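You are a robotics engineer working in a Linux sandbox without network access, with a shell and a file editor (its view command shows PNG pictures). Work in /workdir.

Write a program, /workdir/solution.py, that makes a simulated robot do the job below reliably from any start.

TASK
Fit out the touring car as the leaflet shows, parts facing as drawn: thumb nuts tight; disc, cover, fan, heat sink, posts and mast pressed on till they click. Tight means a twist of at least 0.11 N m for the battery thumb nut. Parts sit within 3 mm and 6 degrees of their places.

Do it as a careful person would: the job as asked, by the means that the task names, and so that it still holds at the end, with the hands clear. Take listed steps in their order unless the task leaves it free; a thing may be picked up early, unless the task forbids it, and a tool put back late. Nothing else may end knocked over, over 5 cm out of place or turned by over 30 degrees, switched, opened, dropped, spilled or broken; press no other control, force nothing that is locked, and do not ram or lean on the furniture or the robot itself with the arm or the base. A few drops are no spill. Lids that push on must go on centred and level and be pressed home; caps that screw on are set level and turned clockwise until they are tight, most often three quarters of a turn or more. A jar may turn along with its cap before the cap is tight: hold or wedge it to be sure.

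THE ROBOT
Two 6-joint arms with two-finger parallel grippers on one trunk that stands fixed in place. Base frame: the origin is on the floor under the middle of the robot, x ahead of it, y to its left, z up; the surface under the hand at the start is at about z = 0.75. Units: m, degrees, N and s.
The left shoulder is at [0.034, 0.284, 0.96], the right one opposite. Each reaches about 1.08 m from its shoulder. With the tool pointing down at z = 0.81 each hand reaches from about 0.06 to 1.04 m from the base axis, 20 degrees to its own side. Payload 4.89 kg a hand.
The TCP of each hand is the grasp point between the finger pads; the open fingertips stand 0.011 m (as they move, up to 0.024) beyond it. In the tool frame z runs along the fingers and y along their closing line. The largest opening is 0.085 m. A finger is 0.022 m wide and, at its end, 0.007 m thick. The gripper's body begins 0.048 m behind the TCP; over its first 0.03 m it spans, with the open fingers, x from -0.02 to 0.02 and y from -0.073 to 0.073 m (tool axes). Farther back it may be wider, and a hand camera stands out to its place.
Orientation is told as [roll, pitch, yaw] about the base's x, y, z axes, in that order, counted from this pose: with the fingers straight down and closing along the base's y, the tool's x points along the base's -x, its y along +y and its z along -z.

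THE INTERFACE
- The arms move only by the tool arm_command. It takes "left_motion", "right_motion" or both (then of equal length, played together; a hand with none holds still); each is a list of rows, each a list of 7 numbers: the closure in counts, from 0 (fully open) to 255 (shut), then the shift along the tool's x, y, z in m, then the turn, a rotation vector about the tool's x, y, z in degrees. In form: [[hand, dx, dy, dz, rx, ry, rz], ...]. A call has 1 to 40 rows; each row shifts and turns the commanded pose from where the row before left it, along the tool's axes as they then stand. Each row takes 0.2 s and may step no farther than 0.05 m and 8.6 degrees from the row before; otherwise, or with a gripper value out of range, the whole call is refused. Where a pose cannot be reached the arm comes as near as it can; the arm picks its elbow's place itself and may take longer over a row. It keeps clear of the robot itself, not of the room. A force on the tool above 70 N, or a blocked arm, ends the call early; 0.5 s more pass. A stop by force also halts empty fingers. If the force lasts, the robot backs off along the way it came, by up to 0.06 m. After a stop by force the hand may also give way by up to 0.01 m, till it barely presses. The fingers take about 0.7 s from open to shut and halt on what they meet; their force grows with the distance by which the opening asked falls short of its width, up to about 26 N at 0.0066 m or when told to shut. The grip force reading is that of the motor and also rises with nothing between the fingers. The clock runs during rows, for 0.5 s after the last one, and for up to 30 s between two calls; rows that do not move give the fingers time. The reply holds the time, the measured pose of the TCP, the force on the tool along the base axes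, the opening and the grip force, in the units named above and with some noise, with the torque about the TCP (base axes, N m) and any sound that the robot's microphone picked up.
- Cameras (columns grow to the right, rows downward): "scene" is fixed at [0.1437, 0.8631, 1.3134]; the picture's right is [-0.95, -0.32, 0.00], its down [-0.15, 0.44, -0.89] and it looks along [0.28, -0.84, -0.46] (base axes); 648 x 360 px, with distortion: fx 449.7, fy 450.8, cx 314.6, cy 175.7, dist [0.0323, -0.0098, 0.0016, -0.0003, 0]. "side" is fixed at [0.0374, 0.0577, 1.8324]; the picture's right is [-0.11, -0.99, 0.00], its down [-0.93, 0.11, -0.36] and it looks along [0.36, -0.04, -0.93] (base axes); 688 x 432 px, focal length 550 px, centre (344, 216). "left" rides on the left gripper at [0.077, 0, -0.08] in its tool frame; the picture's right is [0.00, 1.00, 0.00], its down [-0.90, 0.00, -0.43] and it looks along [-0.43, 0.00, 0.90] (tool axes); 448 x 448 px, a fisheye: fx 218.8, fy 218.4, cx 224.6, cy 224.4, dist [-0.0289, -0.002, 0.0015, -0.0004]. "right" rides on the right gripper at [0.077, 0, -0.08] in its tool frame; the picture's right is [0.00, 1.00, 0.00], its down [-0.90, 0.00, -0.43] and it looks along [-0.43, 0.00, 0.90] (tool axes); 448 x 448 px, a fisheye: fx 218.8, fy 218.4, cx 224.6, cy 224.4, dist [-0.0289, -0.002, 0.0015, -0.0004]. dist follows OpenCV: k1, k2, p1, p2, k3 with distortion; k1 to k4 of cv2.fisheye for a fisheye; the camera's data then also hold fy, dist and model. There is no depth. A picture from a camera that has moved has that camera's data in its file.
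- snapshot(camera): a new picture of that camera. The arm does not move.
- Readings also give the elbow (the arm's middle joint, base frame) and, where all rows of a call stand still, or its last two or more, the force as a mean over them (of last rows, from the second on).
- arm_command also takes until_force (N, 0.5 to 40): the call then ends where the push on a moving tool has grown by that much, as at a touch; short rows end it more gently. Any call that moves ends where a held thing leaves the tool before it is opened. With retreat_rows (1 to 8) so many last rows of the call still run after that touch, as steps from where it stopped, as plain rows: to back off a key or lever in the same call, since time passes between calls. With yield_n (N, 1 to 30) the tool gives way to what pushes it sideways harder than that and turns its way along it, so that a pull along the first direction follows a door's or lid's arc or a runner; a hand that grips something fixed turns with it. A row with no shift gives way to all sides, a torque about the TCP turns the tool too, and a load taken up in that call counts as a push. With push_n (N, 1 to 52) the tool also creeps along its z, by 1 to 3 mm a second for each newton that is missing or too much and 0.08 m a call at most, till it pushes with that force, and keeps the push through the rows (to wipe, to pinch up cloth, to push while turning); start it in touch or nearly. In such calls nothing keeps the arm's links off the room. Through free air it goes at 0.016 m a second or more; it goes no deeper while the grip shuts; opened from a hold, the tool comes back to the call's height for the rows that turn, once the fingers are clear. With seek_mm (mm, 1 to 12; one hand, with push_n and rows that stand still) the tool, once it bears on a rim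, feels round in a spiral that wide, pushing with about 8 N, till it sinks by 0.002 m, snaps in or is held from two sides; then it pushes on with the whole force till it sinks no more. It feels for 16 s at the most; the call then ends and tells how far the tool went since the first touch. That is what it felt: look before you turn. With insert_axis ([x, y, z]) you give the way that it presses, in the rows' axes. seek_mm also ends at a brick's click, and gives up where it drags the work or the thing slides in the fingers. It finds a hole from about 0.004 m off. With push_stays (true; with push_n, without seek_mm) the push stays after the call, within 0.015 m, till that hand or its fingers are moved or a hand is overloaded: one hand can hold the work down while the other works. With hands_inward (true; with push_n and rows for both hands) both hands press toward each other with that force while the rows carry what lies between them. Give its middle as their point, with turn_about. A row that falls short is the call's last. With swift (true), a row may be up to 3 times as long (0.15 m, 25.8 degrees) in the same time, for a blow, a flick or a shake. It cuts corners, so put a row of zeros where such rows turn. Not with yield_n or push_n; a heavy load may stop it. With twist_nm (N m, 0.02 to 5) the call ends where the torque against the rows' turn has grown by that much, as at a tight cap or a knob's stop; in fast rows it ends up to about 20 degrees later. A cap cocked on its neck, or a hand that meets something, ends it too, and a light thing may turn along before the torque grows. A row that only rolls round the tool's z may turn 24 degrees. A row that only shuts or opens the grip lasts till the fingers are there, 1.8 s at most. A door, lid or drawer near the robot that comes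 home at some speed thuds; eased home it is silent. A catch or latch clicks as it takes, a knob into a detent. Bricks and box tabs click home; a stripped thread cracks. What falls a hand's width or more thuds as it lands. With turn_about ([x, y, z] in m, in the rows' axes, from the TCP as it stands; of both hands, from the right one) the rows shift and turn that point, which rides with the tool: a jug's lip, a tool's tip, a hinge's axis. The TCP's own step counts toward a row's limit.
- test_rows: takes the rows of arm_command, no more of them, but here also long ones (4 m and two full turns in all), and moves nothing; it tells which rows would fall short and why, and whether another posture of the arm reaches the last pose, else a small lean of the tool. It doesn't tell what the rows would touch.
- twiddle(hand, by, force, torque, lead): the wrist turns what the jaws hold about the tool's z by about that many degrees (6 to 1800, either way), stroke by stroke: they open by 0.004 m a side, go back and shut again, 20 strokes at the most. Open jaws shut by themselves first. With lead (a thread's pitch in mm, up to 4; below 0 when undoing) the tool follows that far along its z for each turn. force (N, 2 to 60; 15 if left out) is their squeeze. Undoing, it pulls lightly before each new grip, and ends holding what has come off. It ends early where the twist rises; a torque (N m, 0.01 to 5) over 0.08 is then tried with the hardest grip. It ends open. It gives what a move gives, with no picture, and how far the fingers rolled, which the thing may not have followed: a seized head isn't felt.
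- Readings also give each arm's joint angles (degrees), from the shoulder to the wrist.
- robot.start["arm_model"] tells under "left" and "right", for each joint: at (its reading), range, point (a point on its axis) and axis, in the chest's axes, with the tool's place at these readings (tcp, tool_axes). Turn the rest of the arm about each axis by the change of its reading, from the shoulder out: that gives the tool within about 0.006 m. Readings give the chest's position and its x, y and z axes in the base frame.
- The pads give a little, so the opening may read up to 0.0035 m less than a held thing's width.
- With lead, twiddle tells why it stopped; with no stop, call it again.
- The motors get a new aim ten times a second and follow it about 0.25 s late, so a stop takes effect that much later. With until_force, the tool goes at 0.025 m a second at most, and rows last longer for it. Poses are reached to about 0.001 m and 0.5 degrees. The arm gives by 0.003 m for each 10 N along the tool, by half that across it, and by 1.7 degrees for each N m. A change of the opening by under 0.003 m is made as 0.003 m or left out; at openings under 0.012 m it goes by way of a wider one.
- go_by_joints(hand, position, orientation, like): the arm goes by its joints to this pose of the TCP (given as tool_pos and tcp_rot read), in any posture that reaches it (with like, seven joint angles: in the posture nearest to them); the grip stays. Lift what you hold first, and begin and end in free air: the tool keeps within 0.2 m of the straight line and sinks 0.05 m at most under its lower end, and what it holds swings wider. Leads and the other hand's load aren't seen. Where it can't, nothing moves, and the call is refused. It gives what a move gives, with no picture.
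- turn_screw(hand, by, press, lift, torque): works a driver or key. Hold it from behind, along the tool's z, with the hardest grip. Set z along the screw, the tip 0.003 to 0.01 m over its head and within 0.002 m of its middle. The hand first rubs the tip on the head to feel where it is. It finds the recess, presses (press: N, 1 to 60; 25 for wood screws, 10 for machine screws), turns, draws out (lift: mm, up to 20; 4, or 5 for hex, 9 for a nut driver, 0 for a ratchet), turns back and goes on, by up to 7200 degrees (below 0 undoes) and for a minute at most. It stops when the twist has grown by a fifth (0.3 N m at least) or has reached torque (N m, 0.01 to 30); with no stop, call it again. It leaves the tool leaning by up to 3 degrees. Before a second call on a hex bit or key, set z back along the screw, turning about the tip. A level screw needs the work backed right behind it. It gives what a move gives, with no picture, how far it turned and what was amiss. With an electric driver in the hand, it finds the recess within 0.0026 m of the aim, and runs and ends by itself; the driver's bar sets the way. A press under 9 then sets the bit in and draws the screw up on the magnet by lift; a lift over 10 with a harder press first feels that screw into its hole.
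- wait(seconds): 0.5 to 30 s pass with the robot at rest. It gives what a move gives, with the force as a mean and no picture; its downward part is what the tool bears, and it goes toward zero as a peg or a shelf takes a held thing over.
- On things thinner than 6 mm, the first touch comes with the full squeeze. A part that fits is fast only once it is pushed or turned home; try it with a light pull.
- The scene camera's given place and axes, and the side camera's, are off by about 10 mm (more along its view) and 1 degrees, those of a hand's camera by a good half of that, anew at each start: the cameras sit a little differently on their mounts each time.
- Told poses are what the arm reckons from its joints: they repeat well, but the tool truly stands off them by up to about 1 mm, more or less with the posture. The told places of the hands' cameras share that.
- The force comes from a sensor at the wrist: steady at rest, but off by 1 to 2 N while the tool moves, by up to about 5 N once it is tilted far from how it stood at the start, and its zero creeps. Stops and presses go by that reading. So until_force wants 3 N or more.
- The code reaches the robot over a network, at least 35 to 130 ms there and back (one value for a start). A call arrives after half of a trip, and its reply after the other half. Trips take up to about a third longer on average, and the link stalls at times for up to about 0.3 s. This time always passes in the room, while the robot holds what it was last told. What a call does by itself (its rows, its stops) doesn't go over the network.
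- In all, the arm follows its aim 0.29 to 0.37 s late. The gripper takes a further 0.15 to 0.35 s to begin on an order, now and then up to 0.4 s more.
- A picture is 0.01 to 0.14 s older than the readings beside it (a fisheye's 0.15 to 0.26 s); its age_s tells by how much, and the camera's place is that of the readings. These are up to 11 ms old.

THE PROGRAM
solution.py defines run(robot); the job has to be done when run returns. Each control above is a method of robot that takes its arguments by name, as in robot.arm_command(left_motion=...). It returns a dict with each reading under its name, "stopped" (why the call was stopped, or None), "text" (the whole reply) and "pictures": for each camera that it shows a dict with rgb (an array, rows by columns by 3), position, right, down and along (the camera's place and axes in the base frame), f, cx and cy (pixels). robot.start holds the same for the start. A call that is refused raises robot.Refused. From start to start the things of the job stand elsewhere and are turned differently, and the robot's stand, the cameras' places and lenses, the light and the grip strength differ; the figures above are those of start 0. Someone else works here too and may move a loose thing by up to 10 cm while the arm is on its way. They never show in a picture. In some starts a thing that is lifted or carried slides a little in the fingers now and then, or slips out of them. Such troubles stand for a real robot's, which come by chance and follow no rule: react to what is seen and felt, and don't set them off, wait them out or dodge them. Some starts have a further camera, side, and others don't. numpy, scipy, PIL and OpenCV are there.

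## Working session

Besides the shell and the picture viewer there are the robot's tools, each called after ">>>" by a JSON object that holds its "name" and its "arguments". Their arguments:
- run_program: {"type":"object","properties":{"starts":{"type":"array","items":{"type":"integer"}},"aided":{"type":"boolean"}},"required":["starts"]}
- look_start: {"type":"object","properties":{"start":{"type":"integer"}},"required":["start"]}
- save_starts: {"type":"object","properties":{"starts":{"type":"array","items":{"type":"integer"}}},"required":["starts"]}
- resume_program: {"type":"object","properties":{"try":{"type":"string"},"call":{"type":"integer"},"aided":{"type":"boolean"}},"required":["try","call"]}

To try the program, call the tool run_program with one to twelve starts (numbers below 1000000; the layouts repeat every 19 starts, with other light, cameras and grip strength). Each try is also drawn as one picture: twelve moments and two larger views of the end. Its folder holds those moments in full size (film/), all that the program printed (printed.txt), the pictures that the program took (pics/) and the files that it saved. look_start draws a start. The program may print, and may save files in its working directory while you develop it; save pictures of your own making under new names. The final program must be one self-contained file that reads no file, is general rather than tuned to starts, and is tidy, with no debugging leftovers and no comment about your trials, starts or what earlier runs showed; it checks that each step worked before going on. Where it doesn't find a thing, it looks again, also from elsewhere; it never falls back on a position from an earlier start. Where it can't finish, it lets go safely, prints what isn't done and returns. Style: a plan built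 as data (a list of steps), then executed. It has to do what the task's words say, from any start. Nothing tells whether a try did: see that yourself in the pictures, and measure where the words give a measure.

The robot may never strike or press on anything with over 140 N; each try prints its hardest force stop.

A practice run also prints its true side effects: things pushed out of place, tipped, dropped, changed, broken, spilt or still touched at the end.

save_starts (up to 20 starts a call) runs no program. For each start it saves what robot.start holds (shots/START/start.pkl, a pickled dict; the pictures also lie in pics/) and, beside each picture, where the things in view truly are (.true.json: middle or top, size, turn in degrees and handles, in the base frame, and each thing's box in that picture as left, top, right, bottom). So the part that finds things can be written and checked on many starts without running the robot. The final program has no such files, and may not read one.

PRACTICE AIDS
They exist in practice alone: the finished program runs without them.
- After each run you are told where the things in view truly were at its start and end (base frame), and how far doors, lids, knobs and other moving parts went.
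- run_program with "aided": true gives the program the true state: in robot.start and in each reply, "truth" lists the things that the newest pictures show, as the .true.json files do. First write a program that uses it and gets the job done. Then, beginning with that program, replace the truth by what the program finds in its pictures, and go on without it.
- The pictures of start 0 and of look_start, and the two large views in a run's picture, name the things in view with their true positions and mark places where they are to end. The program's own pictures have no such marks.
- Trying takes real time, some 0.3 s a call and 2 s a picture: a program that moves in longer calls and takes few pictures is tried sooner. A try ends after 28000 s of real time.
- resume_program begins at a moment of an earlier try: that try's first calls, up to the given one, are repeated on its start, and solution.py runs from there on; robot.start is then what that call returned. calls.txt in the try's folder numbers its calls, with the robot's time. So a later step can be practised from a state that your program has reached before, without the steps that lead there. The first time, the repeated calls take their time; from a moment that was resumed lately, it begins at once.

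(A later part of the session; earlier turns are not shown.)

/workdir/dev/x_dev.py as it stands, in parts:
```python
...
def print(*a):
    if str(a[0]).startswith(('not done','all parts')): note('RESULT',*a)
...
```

```bash
cd /workdir; python3 dev/lg.py 022_55 100 1100 | cut -c1-430 | sed 's/TF=\[[^]]*\] | //g'
```

```text
#103 t125 right agreement 0.76 glare [np.float64(0.011085977359693877), np.float64(0.013507453762755101)] 
#103 t125 missing [] 
#103 t125 motor 
 112 seen 0.66 o2.0 [-448 -6.9 2.6] [0 -7 168] | misfit 377.0 -44.4 168.0 | grip right SEAT c1.0 2/0 w60+10/10 | took 1.2 w60.0/60.0 0.4 | at [-0.3 0.3 4.5] | > push=10 seek=3 z=64.4 F=[-2 0 1] w=60.0 SANK | at [1.1 -0.7 4.6] | at [0.5 -0.3 4.3] | > push=10 seek=6 z=64.0 F=[9 7 3] w=60.0 | at [0.8 0.6 4.2] | down: left 3.9 | TROUBLE it did not go in 
 154 seen 0.64 o2.0 [-448.2 -7.5 2.6] [-180 4 -13] | misfit 377.3 -44.4 167.3 | grip right SEAT c1.0 1/0 w60+10/10 | took 1.2 w60.0/60.0 2.8 | > uf=6.5 z=54.4 F=[0 0 0] w=38.7 the held thing left the tool | TROUBLE it slipped out of the fingers | TF=[0 0 1] 
 184 seen 0.62 o2.4 [-448.7 -10.1 2.7] [-180 0 -13] | misfit 378.0 -44.3 166.8 | grip right SEAT c3.1 15/15 w36+10/7 | took 1.1 w36.0/36.0 -0.2 | at [-0.3 0.6 7.7] | > push=10 seek=3 z=66.9 F=[2 1 -1] w=36.0 SANK | at [-1.1 1.2 0.3] | near 0.61 1626 free 0.61 1585 
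 216 seen 0.61 o1.7 [-74 33.3 47.3] [0 2 0] | misfit 1.6 0.3 0.3 
#216 t366 speed controller 
 227 seen 0.57 o1.8 [94 232 -4.7] [0 0 53] | misfit 229.3 -44.2 52.7 | grip left SEAT c0.9 0/0 w32+10/10 | took 1.1 w32.1/32.0 0.4 | at [-0.5 -0.1 11.9] | > push=10 seek=3 z=70.6 F=[-8 -7 9] w=30.9 | > push=2 z=70.9 F=[-5 -5 2] w=30.9 | at [0.5 -0.4 11.4] | at [0.8 -0.8 11.7] | > push=10 seek=6 z=70.6 F=[2 -2 7] w=30.9 | > push=2 z=70.7 F=[2 -2 3] w=30.9 | at [-0.7 0.6 11.2] | down: le
 271 seen 0.65 o1.8 [94.5 232.6 -4.7] [-1 0 53] | misfit 230.1 -44.2 53.2 | grip left SEAT c0.7 1/0 w32+10/10 | took 0.4 w32.1/32.0 0.4 | at [0.1 -0.1 0.6] | near 0.56 517 free 0.56 517 
 301 seen 0.56 o0.7 [-24.9 35.8 40.1] [0 0 0] | misfit 0.2 0.6 0.5 
#301 t529 receiver 
 310 seen 0.80 o1.9 [173.2 -131.8 -7.9] [0 0 29] | misfit 226.5 -44.9 29.5 | grip left SPOT c0.5 0/0 w30+10/10 to [260 -66 8.3] [0 0 0] | took 0.5 w30.0/30.0 0.1 | down: left 0.6 
 339 seen 0.75 o2.6 [259.6 -65.4 8.3] [0 1 0] | misfit 259.3 -28.7 0.8 | grip left SEAT c0.7 1/0 w22+10/10 | took 0.9 w21.9/22.0 0.0 | > z=140.6 F=[0 1 0] w=0.0 the held thing left the tool | short [-226.8 -98.1 40 -0.5 0.2 0.2] [-3.3 33.5 81.5 114.5 89.6 -93.1] t: 609.3 left_tool_pos: [0.7545, 0.324, 0.9063] left_tcp_rot: [-0.4, -0.4, -89.8] left_contact_force: [0.4, 0.6, -0.4] left_torque: [-0.08, 0.06, 0.01] left_width: 0.0
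 365 seen 0.72 o2.6 [258.9 -65 8.4] [0 0 0] | misfit 258.5 -28.6 0.3 | grip left SEAT c0.6 0/0 w22+10/10 | took 0.7 w21.9/22.0 -0.1 | at [-0.1 0.3 0.6] | near 0.82 1186 free 0.82 1187 
 395 seen 0.82 o2.3 [21.3 36.5 37.2] [1 0 0] | misfit 0.5 0.2 0.7 
#395 t669 servo 
 404 seen 0.45 o1.7 [332.6 -134.4 -6.7] [95 0 88] | misfit 311.3 -56.2 121.4 | grip left SPOT c34.9 5/0 w40+4/10 to [260 -56 10.3] [90 0 90] | took 1.0 w39.9/40.0 0.2 | down: left 0.7 
 433 seen 0.46 o2.3 [260.5 -56.2 9.7] [89 -1 90] | misfit 209.8 -39.8 119.8 | grip left SPOT c2.3 44/45 w40+10/10 to [260 -56 20.8] [0 0 0] | took 0.4 w39.9/40.0 -0.2 | down: left 0.2 
 462 seen 0.61 o2.2 [260.2 -55.6 21.6] [0 0 -1] | misfit 209.3 -27.9 0.9 | grip left SEAT c0.1 0/0 w20+10/10 | took 0.2 w20.1/20.0 0.1 | at [0.2 0.2 5.3] | > push=10 seek=3 z=72.5 F=[-7 -14 7] w=20.1 | > push=2 z=72.7 F=[-8 -12 1] w=20.1 | at [1 0 5.6] | at [0.5 -0.1 5.4] | > push=10 seek=6 z=72.6 F=[11 -7 5] w=20.1 | at [0.4 1 5.5] | down: left 4.0 | TROUBLE
 505 seen 0.62 o2.1 [260.4 -55.7 21.5] [-1 0 -1] | misfit 209.5 -28.0 1.2 | grip left SEAT c0.1 1/0 w20+10/10 | took 0.2 w20.1/20.0 -0.1 | at [-0.5 0.5 1] | near 0.52 291 free 0.55 334 
 535 seen 0.55 o0.5 [71.9 36.3 50] [0 -1 0] | misfit 0.3 0.5 0.6 
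#535 t914 heat sink 
 546 seen 0.73 o2.3 [-342.9 174.6 8.4] [0 0 135] | misfit 305.2 -55.9 45.4 | grip right SEAT c0.7 0/0 w37+10/7 | took 0.5 w37.2/37.0 0.1 | at [0.3 0.1 1.1] | > push=28 z=80.9 F=[-7 -5 27] w=37.2 snap | > push=2 z=80.9 F=[0 -1 0] w=37.2 
#568 t978 fan 
 579 seen 0.58 o2.3 [40.2 90 6] [0 0 37] | misfit 84.7 -46.8 36.9 | grip left SEAT c1.4 0/0 w25+10/10 | took 0.6 w24.9/25.0 0.1 | at [-0.4 -0.3 1.7] | > push=28 z=75.6 F=[-5 4 28] w=24.9 snap | > push=2 z=75.9 F=[0 0 2] w=24.9 
#601 t1034 cover 
 611 seen 0.70 o2.4 [180 -72.8 6.2] [-1 0 91] | misfit 192.6 -36.5 88.6 | grip left SPOT c6.7 14/15 w37+20/10 to [260 -66 6.8] [0 0 0] | took 0.4 w39.6/37.0 -0.3 | out [4 -16.1 72] | down: left 0.7 
 640 seen 0.65 o2.9 [262.3 -68.2 6.8] [0 1 -161] | misfit 262.8 -35.9 18.8 | grip left SEAT c0.2 1/0 w29+10/10 | took 1.0 w29.1/29.0 -0.7 | at [-0.4 0 1] | > push=28 z=60.9 F=[-8 2 27] w=29.1 snap | > push=2 z=60.9 F=[-1 -1 2] w=28.8 
#662 t1148 disc 
 672 seen 0.72 o2.5 [312.1 198.2 5.1] [1 1 -46] | misfit 281.7 -64.6 1.0 | grip left SEAT c1.7 1/0 w20+10/10 | took 0.4 w20.1/20.0 0.4 | at [0.1 -0.3 2.7] | > push=25 seek=3 z=92.4 F=[-3 4 8] w=20.1 | > push=2 z=93.2 F=[-1 2 2] w=20.1 | at [-0.5 -2.6 2] | > push=28 z=90.5 F=[-10 3 28] w=20.1 snap | > push=2 z=90.8 F=[-3 1 3] w=20.1 
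#697 t1224 foam bumper 
 707 seen 0.70 o1.1 [176.9 159 9.6] [-180 0 -92] | misfit 159.7 -28.4 91.9 | grip left SEAT c2.3 0/0 w36+10/10 | took 0.5 w24.0/36.0 0.9 | at [0.1 -0.1 31.4] | > push=10 seek=3 z=59.8 F=[0 0 1] w=36.0 SANK | at [-0.2 1.3 -0.7] | near 0.60 928 free 0.60 933 
 739 seen 0.60 o0.7 [191.8 0.8 38.2] [0 0 0] | misfit 0.9 0.2 0.5 
#739 t1290 transponder 
 751 seen 0.55 o2.5 [-169 161.2 6.1] [1 -1 97] | misfit 321.6 -28.9 83.1 | grip right SEAT c1.3 1/0 w24+10/10 | took 0.3 w24.0/24.0 -0.1 | at [-0.3 0.6 2.4] | > push=10 seek=3 z=61.2 F=[1 1 1] w=24.0 SANK | at [-0.7 1.2 2.7] | at [-0.5 0.5 2.4] | > push=10 seek=6 z=61.1 F=[0 2 0] w=24.0 SANK | at [-0.7 1 2.6] | down: left 2.7 | TROUBLE it did not go in 
 793 seen 0.52 o2.3 [-168.1 160.5 6.3] [1 -5 -83] | misfit 320.4 -28.7 83.0 | grip right SEAT c1.5 5/0 w24+10/10 | took 0.3 w24.0/24.0 -0.1 | at [-0.9 0.3 0.5] | near 0.63 400 free 0.63 402 
 823 seen 0.63 o2.7 [85.4 -35.6 34.4] [-1 -1 -179] | misfit 0.6 -0.6 1.0 
#823 t1446 battery 
 832 seen 0.51 o2.6 [-448.4 96.6 5] [3 10 -173] | misfit 466.8 -36.5 173.1 | barred take [-451.6 97.2 23.2] [177 -10 7] | barred take [-451.6 97.2 23.2] [-177 10 -173] | grip right SEAT c0.9 6/15 w47+10/10 | took 0.6 w47.1/47.0 -0.1 | at [0.2 -0.1 9.5] | > push=10 seek=3 z=67.3 F=[0 -1 -2] w=46.8 SANK | at [-1.5 0.5 4.8] | at [0.1 0.2 9.6] | > push=10 seek=6 z=67.1 F=[0 0 -2] w=46.8 SANK | at [-
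 874 seen 0.54 o2.2 [-448.2 92.9 6.3] [3 10 -173] | misfit 465.6 -35.2 173.1 | barred take [-447.6 94.1 25.1] [-177 10 -173] | grip right SEAT c1.0 6/15 w47+10/10 | took 1.5 w47.7/47.0 0.0 | at [-0.4 -0.4 7.1] | > push=10 seek=3 z=63.8 F=[-2 -2 1] w=47.1 SANK | at [-0.2 0 1.3] | near 0.58 3113 free 0.55 3238 
 905 seen 0.55 o1.7 [0.4 -32.5 41.4] [-2 0 0] | misfit 0.7 -0.1 2.0 
#905 t1601 bumper plate 
 916 seen 0.74 o2.3 [-50.9 162.9 6.7] [0 1 81] | misfit 285.9 -46.6 81.1 | grip left SEAT c0.6 1/0 w7+10/10 | took 0.8 w7.2/6.6 0.0 | at [-0.5 0.3 -0.2] | near 0.75 1173 free 0.75 1175 
 946 seen 0.75 o2.7 [183.9 0.3 53.8] [0 1 0] | misfit 0.3 0.5 0.9 
#946 t1670 strap 
 957 seen 0.77 o2.0 [-286 32.7 6.8] [-1 0 15] | misfit 293.4 -53.5 14.8 | grip right SEAT c0.5 1/0 w7+10/10 | took 1.0 w8.1/7.0 0.4 | at [0.2 -0.1 0.6] | near 0.72 2100 free 0.72 2102 
 987 seen 0.72 o2.8 [0.3 -33 61] [-2 0 0] | misfit 0.3 0.7 1.6 
#987 t1738 thumb nut 
 996 seen 0.73 o2.5 [-188.9 93.9 5.6] [0 -1 8] | misfit 279.3 -57.1 0.6 | grip right SEAT c0.8 1/0 w16+10/10 | took 0.6 w15.3/16.0 0.1 | at [0.3 0 4.5] | near 0.74 489 free 0.74 490 
 1026 seen 0.74 o2.0 [59.9 -32.9 68] [1 -1 0] | misfit 0.1 5.3 1.0 | twiddled [0.3 -0.3 -1.5] None | twiddled [-0.4 1 -3.1] None | > by=1080 torque=0.16 lead=0.8 z=85.7 F=[0 0 0] w=22.8 TIGHT | twiddled [0.3 0.5 -3.6] TIGHT | near 0.61 226 free 0.63 237 
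 1047 seen 0.61 o1.0 [60.1 -32.6 63.2] [1 -1 -1] | misfit 0.4 0.5 1.1 fast 
#1047 t1988 thumb nut 
 1056 seen 0.55 o2.8 [-243 208.2 -8.5] [87 -1 -1] | misfit 302.8 -71.2 86.8 | grip right SPOT c30.1 3/0 w16+10/10 to [-240 174 8.3] [-90 0 180] | took 0.4 w14.7/16.0 0.4 | out [-0.2 4 48] | down: left 0.7 
 1085 seen 0.61 o2.5 [-240 175.3 8.2] [-91 77 -3] | misfit 275.3 -54.5 89.7 | grip right SEAT c3.8 60/30 w16+7/10 | took 0.3 w14.7/16.0 0.4
```

```bash
cd /workdir; python3 dev/lg.py 022_73 440 530 | cut -c1-330; echo; python3 dev/lg.py 022_75 215 275 | cut -c1-330;  python3 dev/lg.py 022_75 450 520 | cut -c1-330; python3 dev/lg.py 022_75 1040 1120 | cut -c1-330 | sed 's/left_tool.*//'; echo; python3 dev/lg.py 022_48 590 700 | cut -c1-330; ls runs/022_start44/pics | tail -3; python3 -c "
from PIL import Image; print(Image.open('/workdir/runs/022_start44/film/11_1849s.png').size)"
```

```text
| TF=[0 0 0] | at [-0.2 0.1 3.1] | > push=25 seek=3 z=92.7 F=[0 -1 8] w=20.0 | > push=2 z=93.2 F=[2 -1 3] w=20.0 | at [0.9 0.3 1.8] | > push=28 z=89.4 F=[-2 0 25] w=20.0 snap | > push=2 z=89.6 F=[2 -1 2] w=20.0 
#452 t684 foam bumper 
 462 seen 0.45 o0.6 [125.7 -190.3 21.8] [-175 -86 -94] | misfit 201.4 -16.2 117.3 | TROUBLE the left hand has no room to grip it 
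 475 seen 0.46 o0.5 [103.7 -187.2 17.8] [-30 -64 124] | misfit 206.8 -20.2 118.8 | TROUBLE the right hand has no room to grip it

| near 0.72 1025 free 0.72 1024 
 222 seen 0.72 o2.0 [20.9 36.2 37.6] [1 0 0] | misfit 0.3 0.6 0.7 
#222 t330 servo 
 231 seen 0.46 o1.1 [-71.3 -140.9 -6.6] [-92 -1 155] | misfit 227.7 -56.1 162.1 | grip left SPOT c28.9 2/0 w40+10/10 to [300 -16 10.3] [-90 0 150] | TF=[0 1 1] | left 16.0 at [-71.9 -141.7 25.2] [-179 -2 65] | TROUBLE the fingers met something on their way to it 
 253 seen 0.43 o1.1 [-41.7 -143 -6.7] [-93 0 155] | misfit 212.0 -56.2 163.0 | grip left SPOT c30.4 27/30 w40+10/10 to [300 -16 10.3] [-90 0 -150] | took 0.9 w40.1/40.0 0.0 | TF=[0 0 -1] | down: left 0.7

 452 seen 0.77 o2.3 [339.3 -112.3 -6.1] [84 -42 5] | misfit 297.2 -75.8 85.5 | test: m and 4.0 degrees; no clear posture reaches the last pose from here; it does with the tool turned b | test: m and 3.0 degrees; no clear posture reaches the last pose from here; it does with the tool turned b | test: m and 4.0 degrees; no clear p
 489 seen 0.72 o1.9 [338 -112.6 -6.1] [97 -80 -10] | misfit 296.2 -75.8 91.2 | barred take [337.4 -124 11.7] [-180 16 -93] | grip left SPOT c6.2 1/60 w20+7/10 to [320 -76 9.2] [-30 0 0] | took 1.0 w19.6/20.0 0.1 | out [-8.8 -4 48] | down: left 0.8 
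 520 seen 0.67 o2.5 [320.6 -82.5 4.2] [0 0 -21] | misfit 266.6 -65.5 0.5
| near 0.67 462 free 0.66 463 
 1046 seen 0.67 o1.8 [-150.1 27.9 100.4] [0 0 -90] | misfit 0.2 1.7 0.1 | TF=[1 0 0] | > push=34 z=145.3 F=[-1 1 33] w=0.0 snap | > push=2 z=146.1 F=[0 0 3] w=0.0 | pressed [-0.2 -0.2 -1.3] 
#1054 t1938 post 
 1064 seen 0.73 o2.7 [344.7 238.3 -8.5] [89 46 22] | misfit 561.8 -107.2 89.3 | grip left SEAT c5.6 44/45 w13+7/10 | took 0.6 w12.7/13.0 0.4 | TF=[2 0 1] | at [0.5 0.3 6.9] | > push=25 seek=3 z=98.4 F=[0 -7 6] w=12.7 | > push=2 z=98.4 F=[0 -8 3] w=12.7 | at [0.7 -1.1 1.9] | TF=[2 0 2] | short [-20.1 -0.9 -47.2 -0.1 -0.1 0] [41.5
 1103 seen 0.58 o1.4 [-149.3 -28.5 100.4] [0 0 -90] | misfit 0.8 1.7 0.4 | TF=[1 1 0] | > push=34 z=145.5 F=[-2 1 34] w=0.0 snap | > push=2 z=146.0 F=[1 0 2] w=0.0 | pressed [-0.7 0.8 -1.4] 
#1113 t2067 RESULT all parts are fitted 
#1113 t2067 end cpu 161 ['412048', '287592']


 608 seen 0.42 o1.4 [-176.9 12 9.9] [-179 64 178] | misfit 266.3 -25.1 116.2 | grip right SPOT c18.3 4/30 w24+10/10 to [-200 174 8.8] [0 90 0] | took 0.6 w0.0/24.0 -0.3 | TROUBLE the fingers did not close on it 
 635 seen 0.49 o0.6 [-178.4 15.1 7.3] [-176 72 -179] | misfit 268.3 -27.7 108.0 | grip right SPOT c35.9 3/15 w24+4/10 to [-200 174 8.8] [0 90 0] | took 0.7 w0.0/24.0 0.5 | TROUBLE the fingers did not close on it 
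 675 seen 0.52 o2.4 [22.2 -21.9 37.1] [102 88 12] | misfit 64.4 2.1 119.1 | barred put [288.8 -82.4 28.3] [180 -45 30] | barred put [288.8 -82.4 28.3] [-180 45 -150] | grip left SPOT c6.0 15/45 w24+7/10 to [300 -76 9.7] [0 30 -60] | took 0.6 w23.9/24.0 0.7 | down: left 0.8
989_left.png
992_left.json
992_left.png
(640, 400)
```

```bash
cd /workdir; grep -n " pop" runs/01[468]_start*/log.txt runs/022_start*/log.txt | cut -c1-130; grep -ho "[a-z]* *$" runs/01[68]_start*/log.txt runs/022_start*/log.txt | sort | uniq -c | sort -rn | head -14; cat > tmp/ends.py <<'E'
import sys,glob,cv2,numpy as np
ims=[]
for r in sys.argv[1:]:
    f=sorted(glob.glob(f'/workdir/runs/{r.replace("_","_start")}/film/*.png'))[-1]; im=cv2.imread(f); cv2.putText(im,r,(4,14),0,.5,(0,255,255)); ims.append(im)
while len(ims)%3: ims.append(0*ims[0])
cv2.imwrite('/workdir/tmp/o.png',np.vstack([np.hstack(ims[i:i+3]) for i in range(0,len(ims),3)]))
E
./py tmp/ends.py 022_44 022_46 022_47 022_48 022_52 022_75
```

```text
runs/014_start0/log.txt:78:255 559       >  z=127.1 F=[-0.  1. -0.] w=26.0  pop
runs/014_start14/log.txt:266:713 1909       >  z=110.9 F=[ 0.  0. -0.] w=84.7  pop
runs/014_start14/log.txt:286:806 2089       > until_force=14 z=156.5 F=[ 0. -0. -0.] w=6.7  pop
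runs/014_start16/log.txt:103:296 708       > until_force=14 z=105.0 F=[ 0.  1. -1.] w=37.7  pop
runs/014_start16/log.txt:524:1301 3752       >  z=111.5 F=[0. 0. 0.] w=85.3  pop
runs/014_start16/log.txt:564:1372 3928       > until_force=14 z=160.3 F=[ 0. -0. -0.] w=6.7  pop
runs/014_start16/log.txt:638:1513 4305       > until_force=14 z=159.2 F=[ 0. -0. -0.] w=6.7  pop
runs/014_start2/log.txt:335:835 2184       >  z=111.8 F=[-0.  0. -1.] w=85.3  pop
runs/014_start2/log.txt:340:895 2289       >  z=111.9 F=[-1. -0. -0.] w=85.3  pop
runs/014_start5/log.txt:81:249 560       > until_force=14 z=112.5 F=[-1. -0. -0.] w=25.8  pop
runs/014_start5/log.txt:118:338 775       > until_force=14 z=110.1 F=[-1.  0.  0.] w=25.8  pop
runs/014_start5/log.txt:377:945 2447       >  z=112.5 F=[-2. -1.  1.] w=84.7  pop
runs/016_start27/log.txt:237:997 1886       >  z=68.6 F=[0. 0. 0.] w=20.7  pop
runs/016_start3/log.txt:176:700 1046       >  z=69.5 F=[ 4. -4.  0.] w=22.7  pop
runs/018_start30/log.txt:244:1015 1935       >  z=69.9 F=[0. 2. 0.] w=20.0  pop
runs/022_start52/log.txt:266:1058 1950       > push_n=2 z=68.9 F=[-3.  0.  4.] w=12.7  pop
runs/022_start62/log.txt:232:960 1766       >  z=67.7 F=[2. 2. 1.] w=20.0  pop
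   2490  
    313 snap
    309   
    169 sides 
    150 one
    134 post
     74 it 
     74 fast
     68 nut
     67 for 
     67 for
     38 bumper
     36 transponder
     36 servo
```

View /workdir/tmp/o.png

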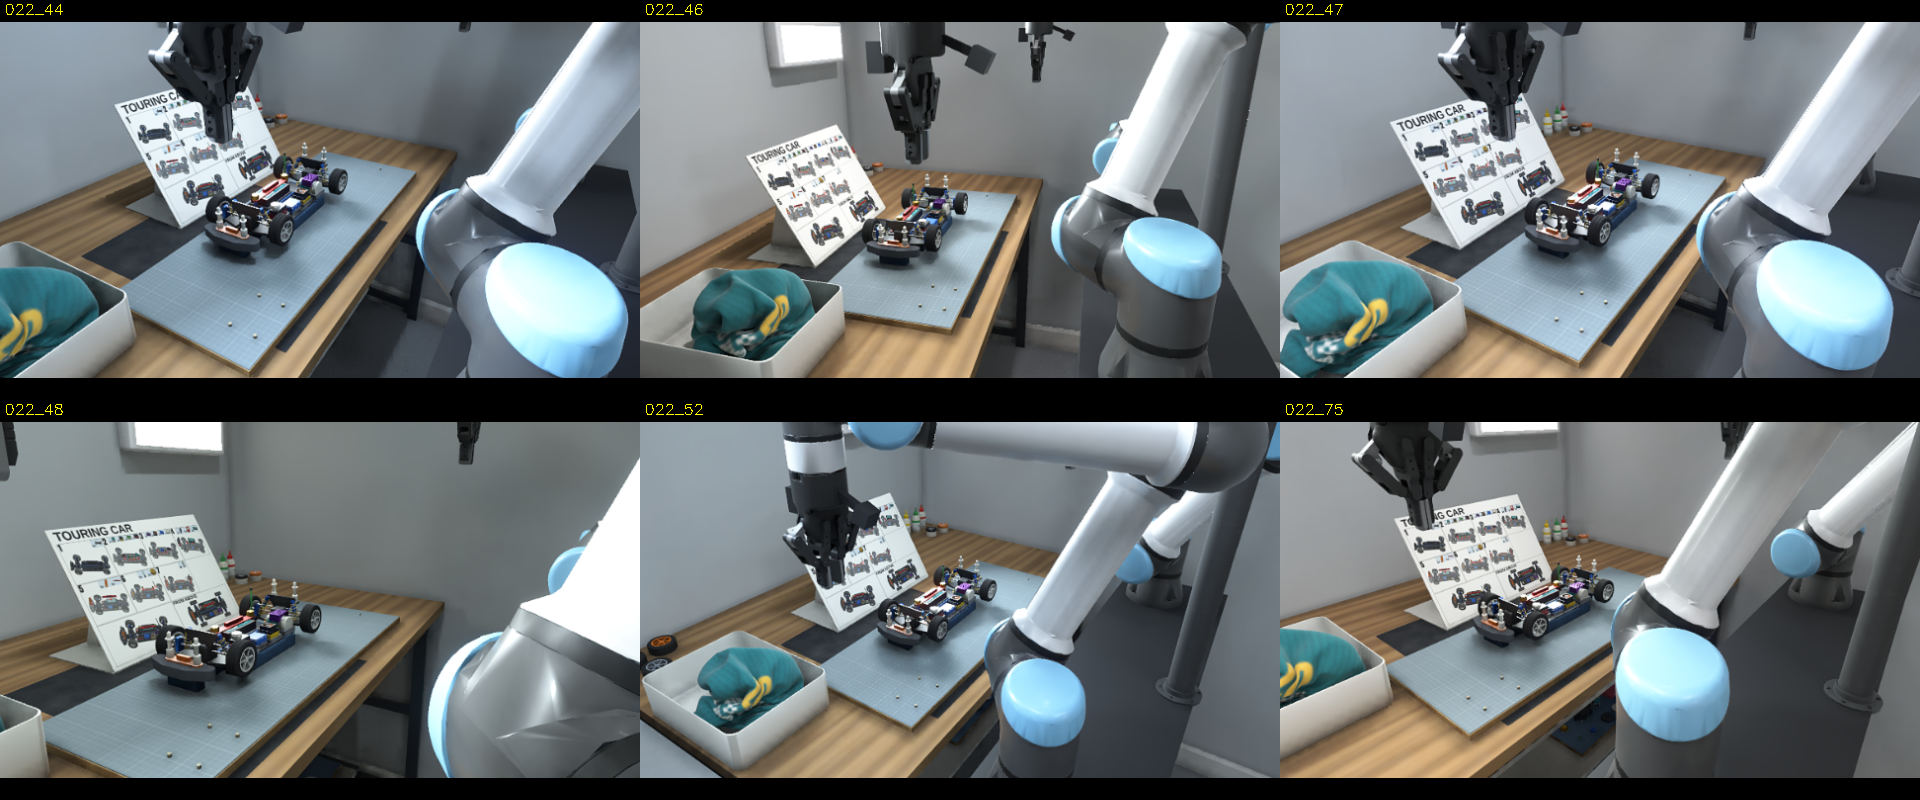

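```bash
cd /workdir; wc src/*.py; cat build.py
```

```text
   217   1037   8634 src/10_geometry.py
   289   1853  13160 src/20_models.py
   186   1052   9035 src/30_vision.py
   137    927   7911 src/35_colour.py
   183    878   8499 src/40_arm.py
   281   1794  14735 src/45_search.py
   259   1598  12844 src/50_planning.py
   314   1943  15681 src/52_grips.py
    86    561   4929 src/55_calibration.py
   157    829   7558 src/60_cell.py
   366   1769  16726 src/70_skills.py
  2475  14241 119712 total
import glob,sys
src=''.join(open(f).read() for f in sorted(glob.glob('/workdir/src/*.py'))).rstrip()+'\n'
open('/workdir/dev/lib.py','w').write(src)
if len(sys.argv)>1:
    extra='' if sys.argv[1]=='final' else '\n\n'+''.join(open(f).read() for f in sys.argv[1:])
    open('/workdir/solution.py','w').write(src+extra)
```

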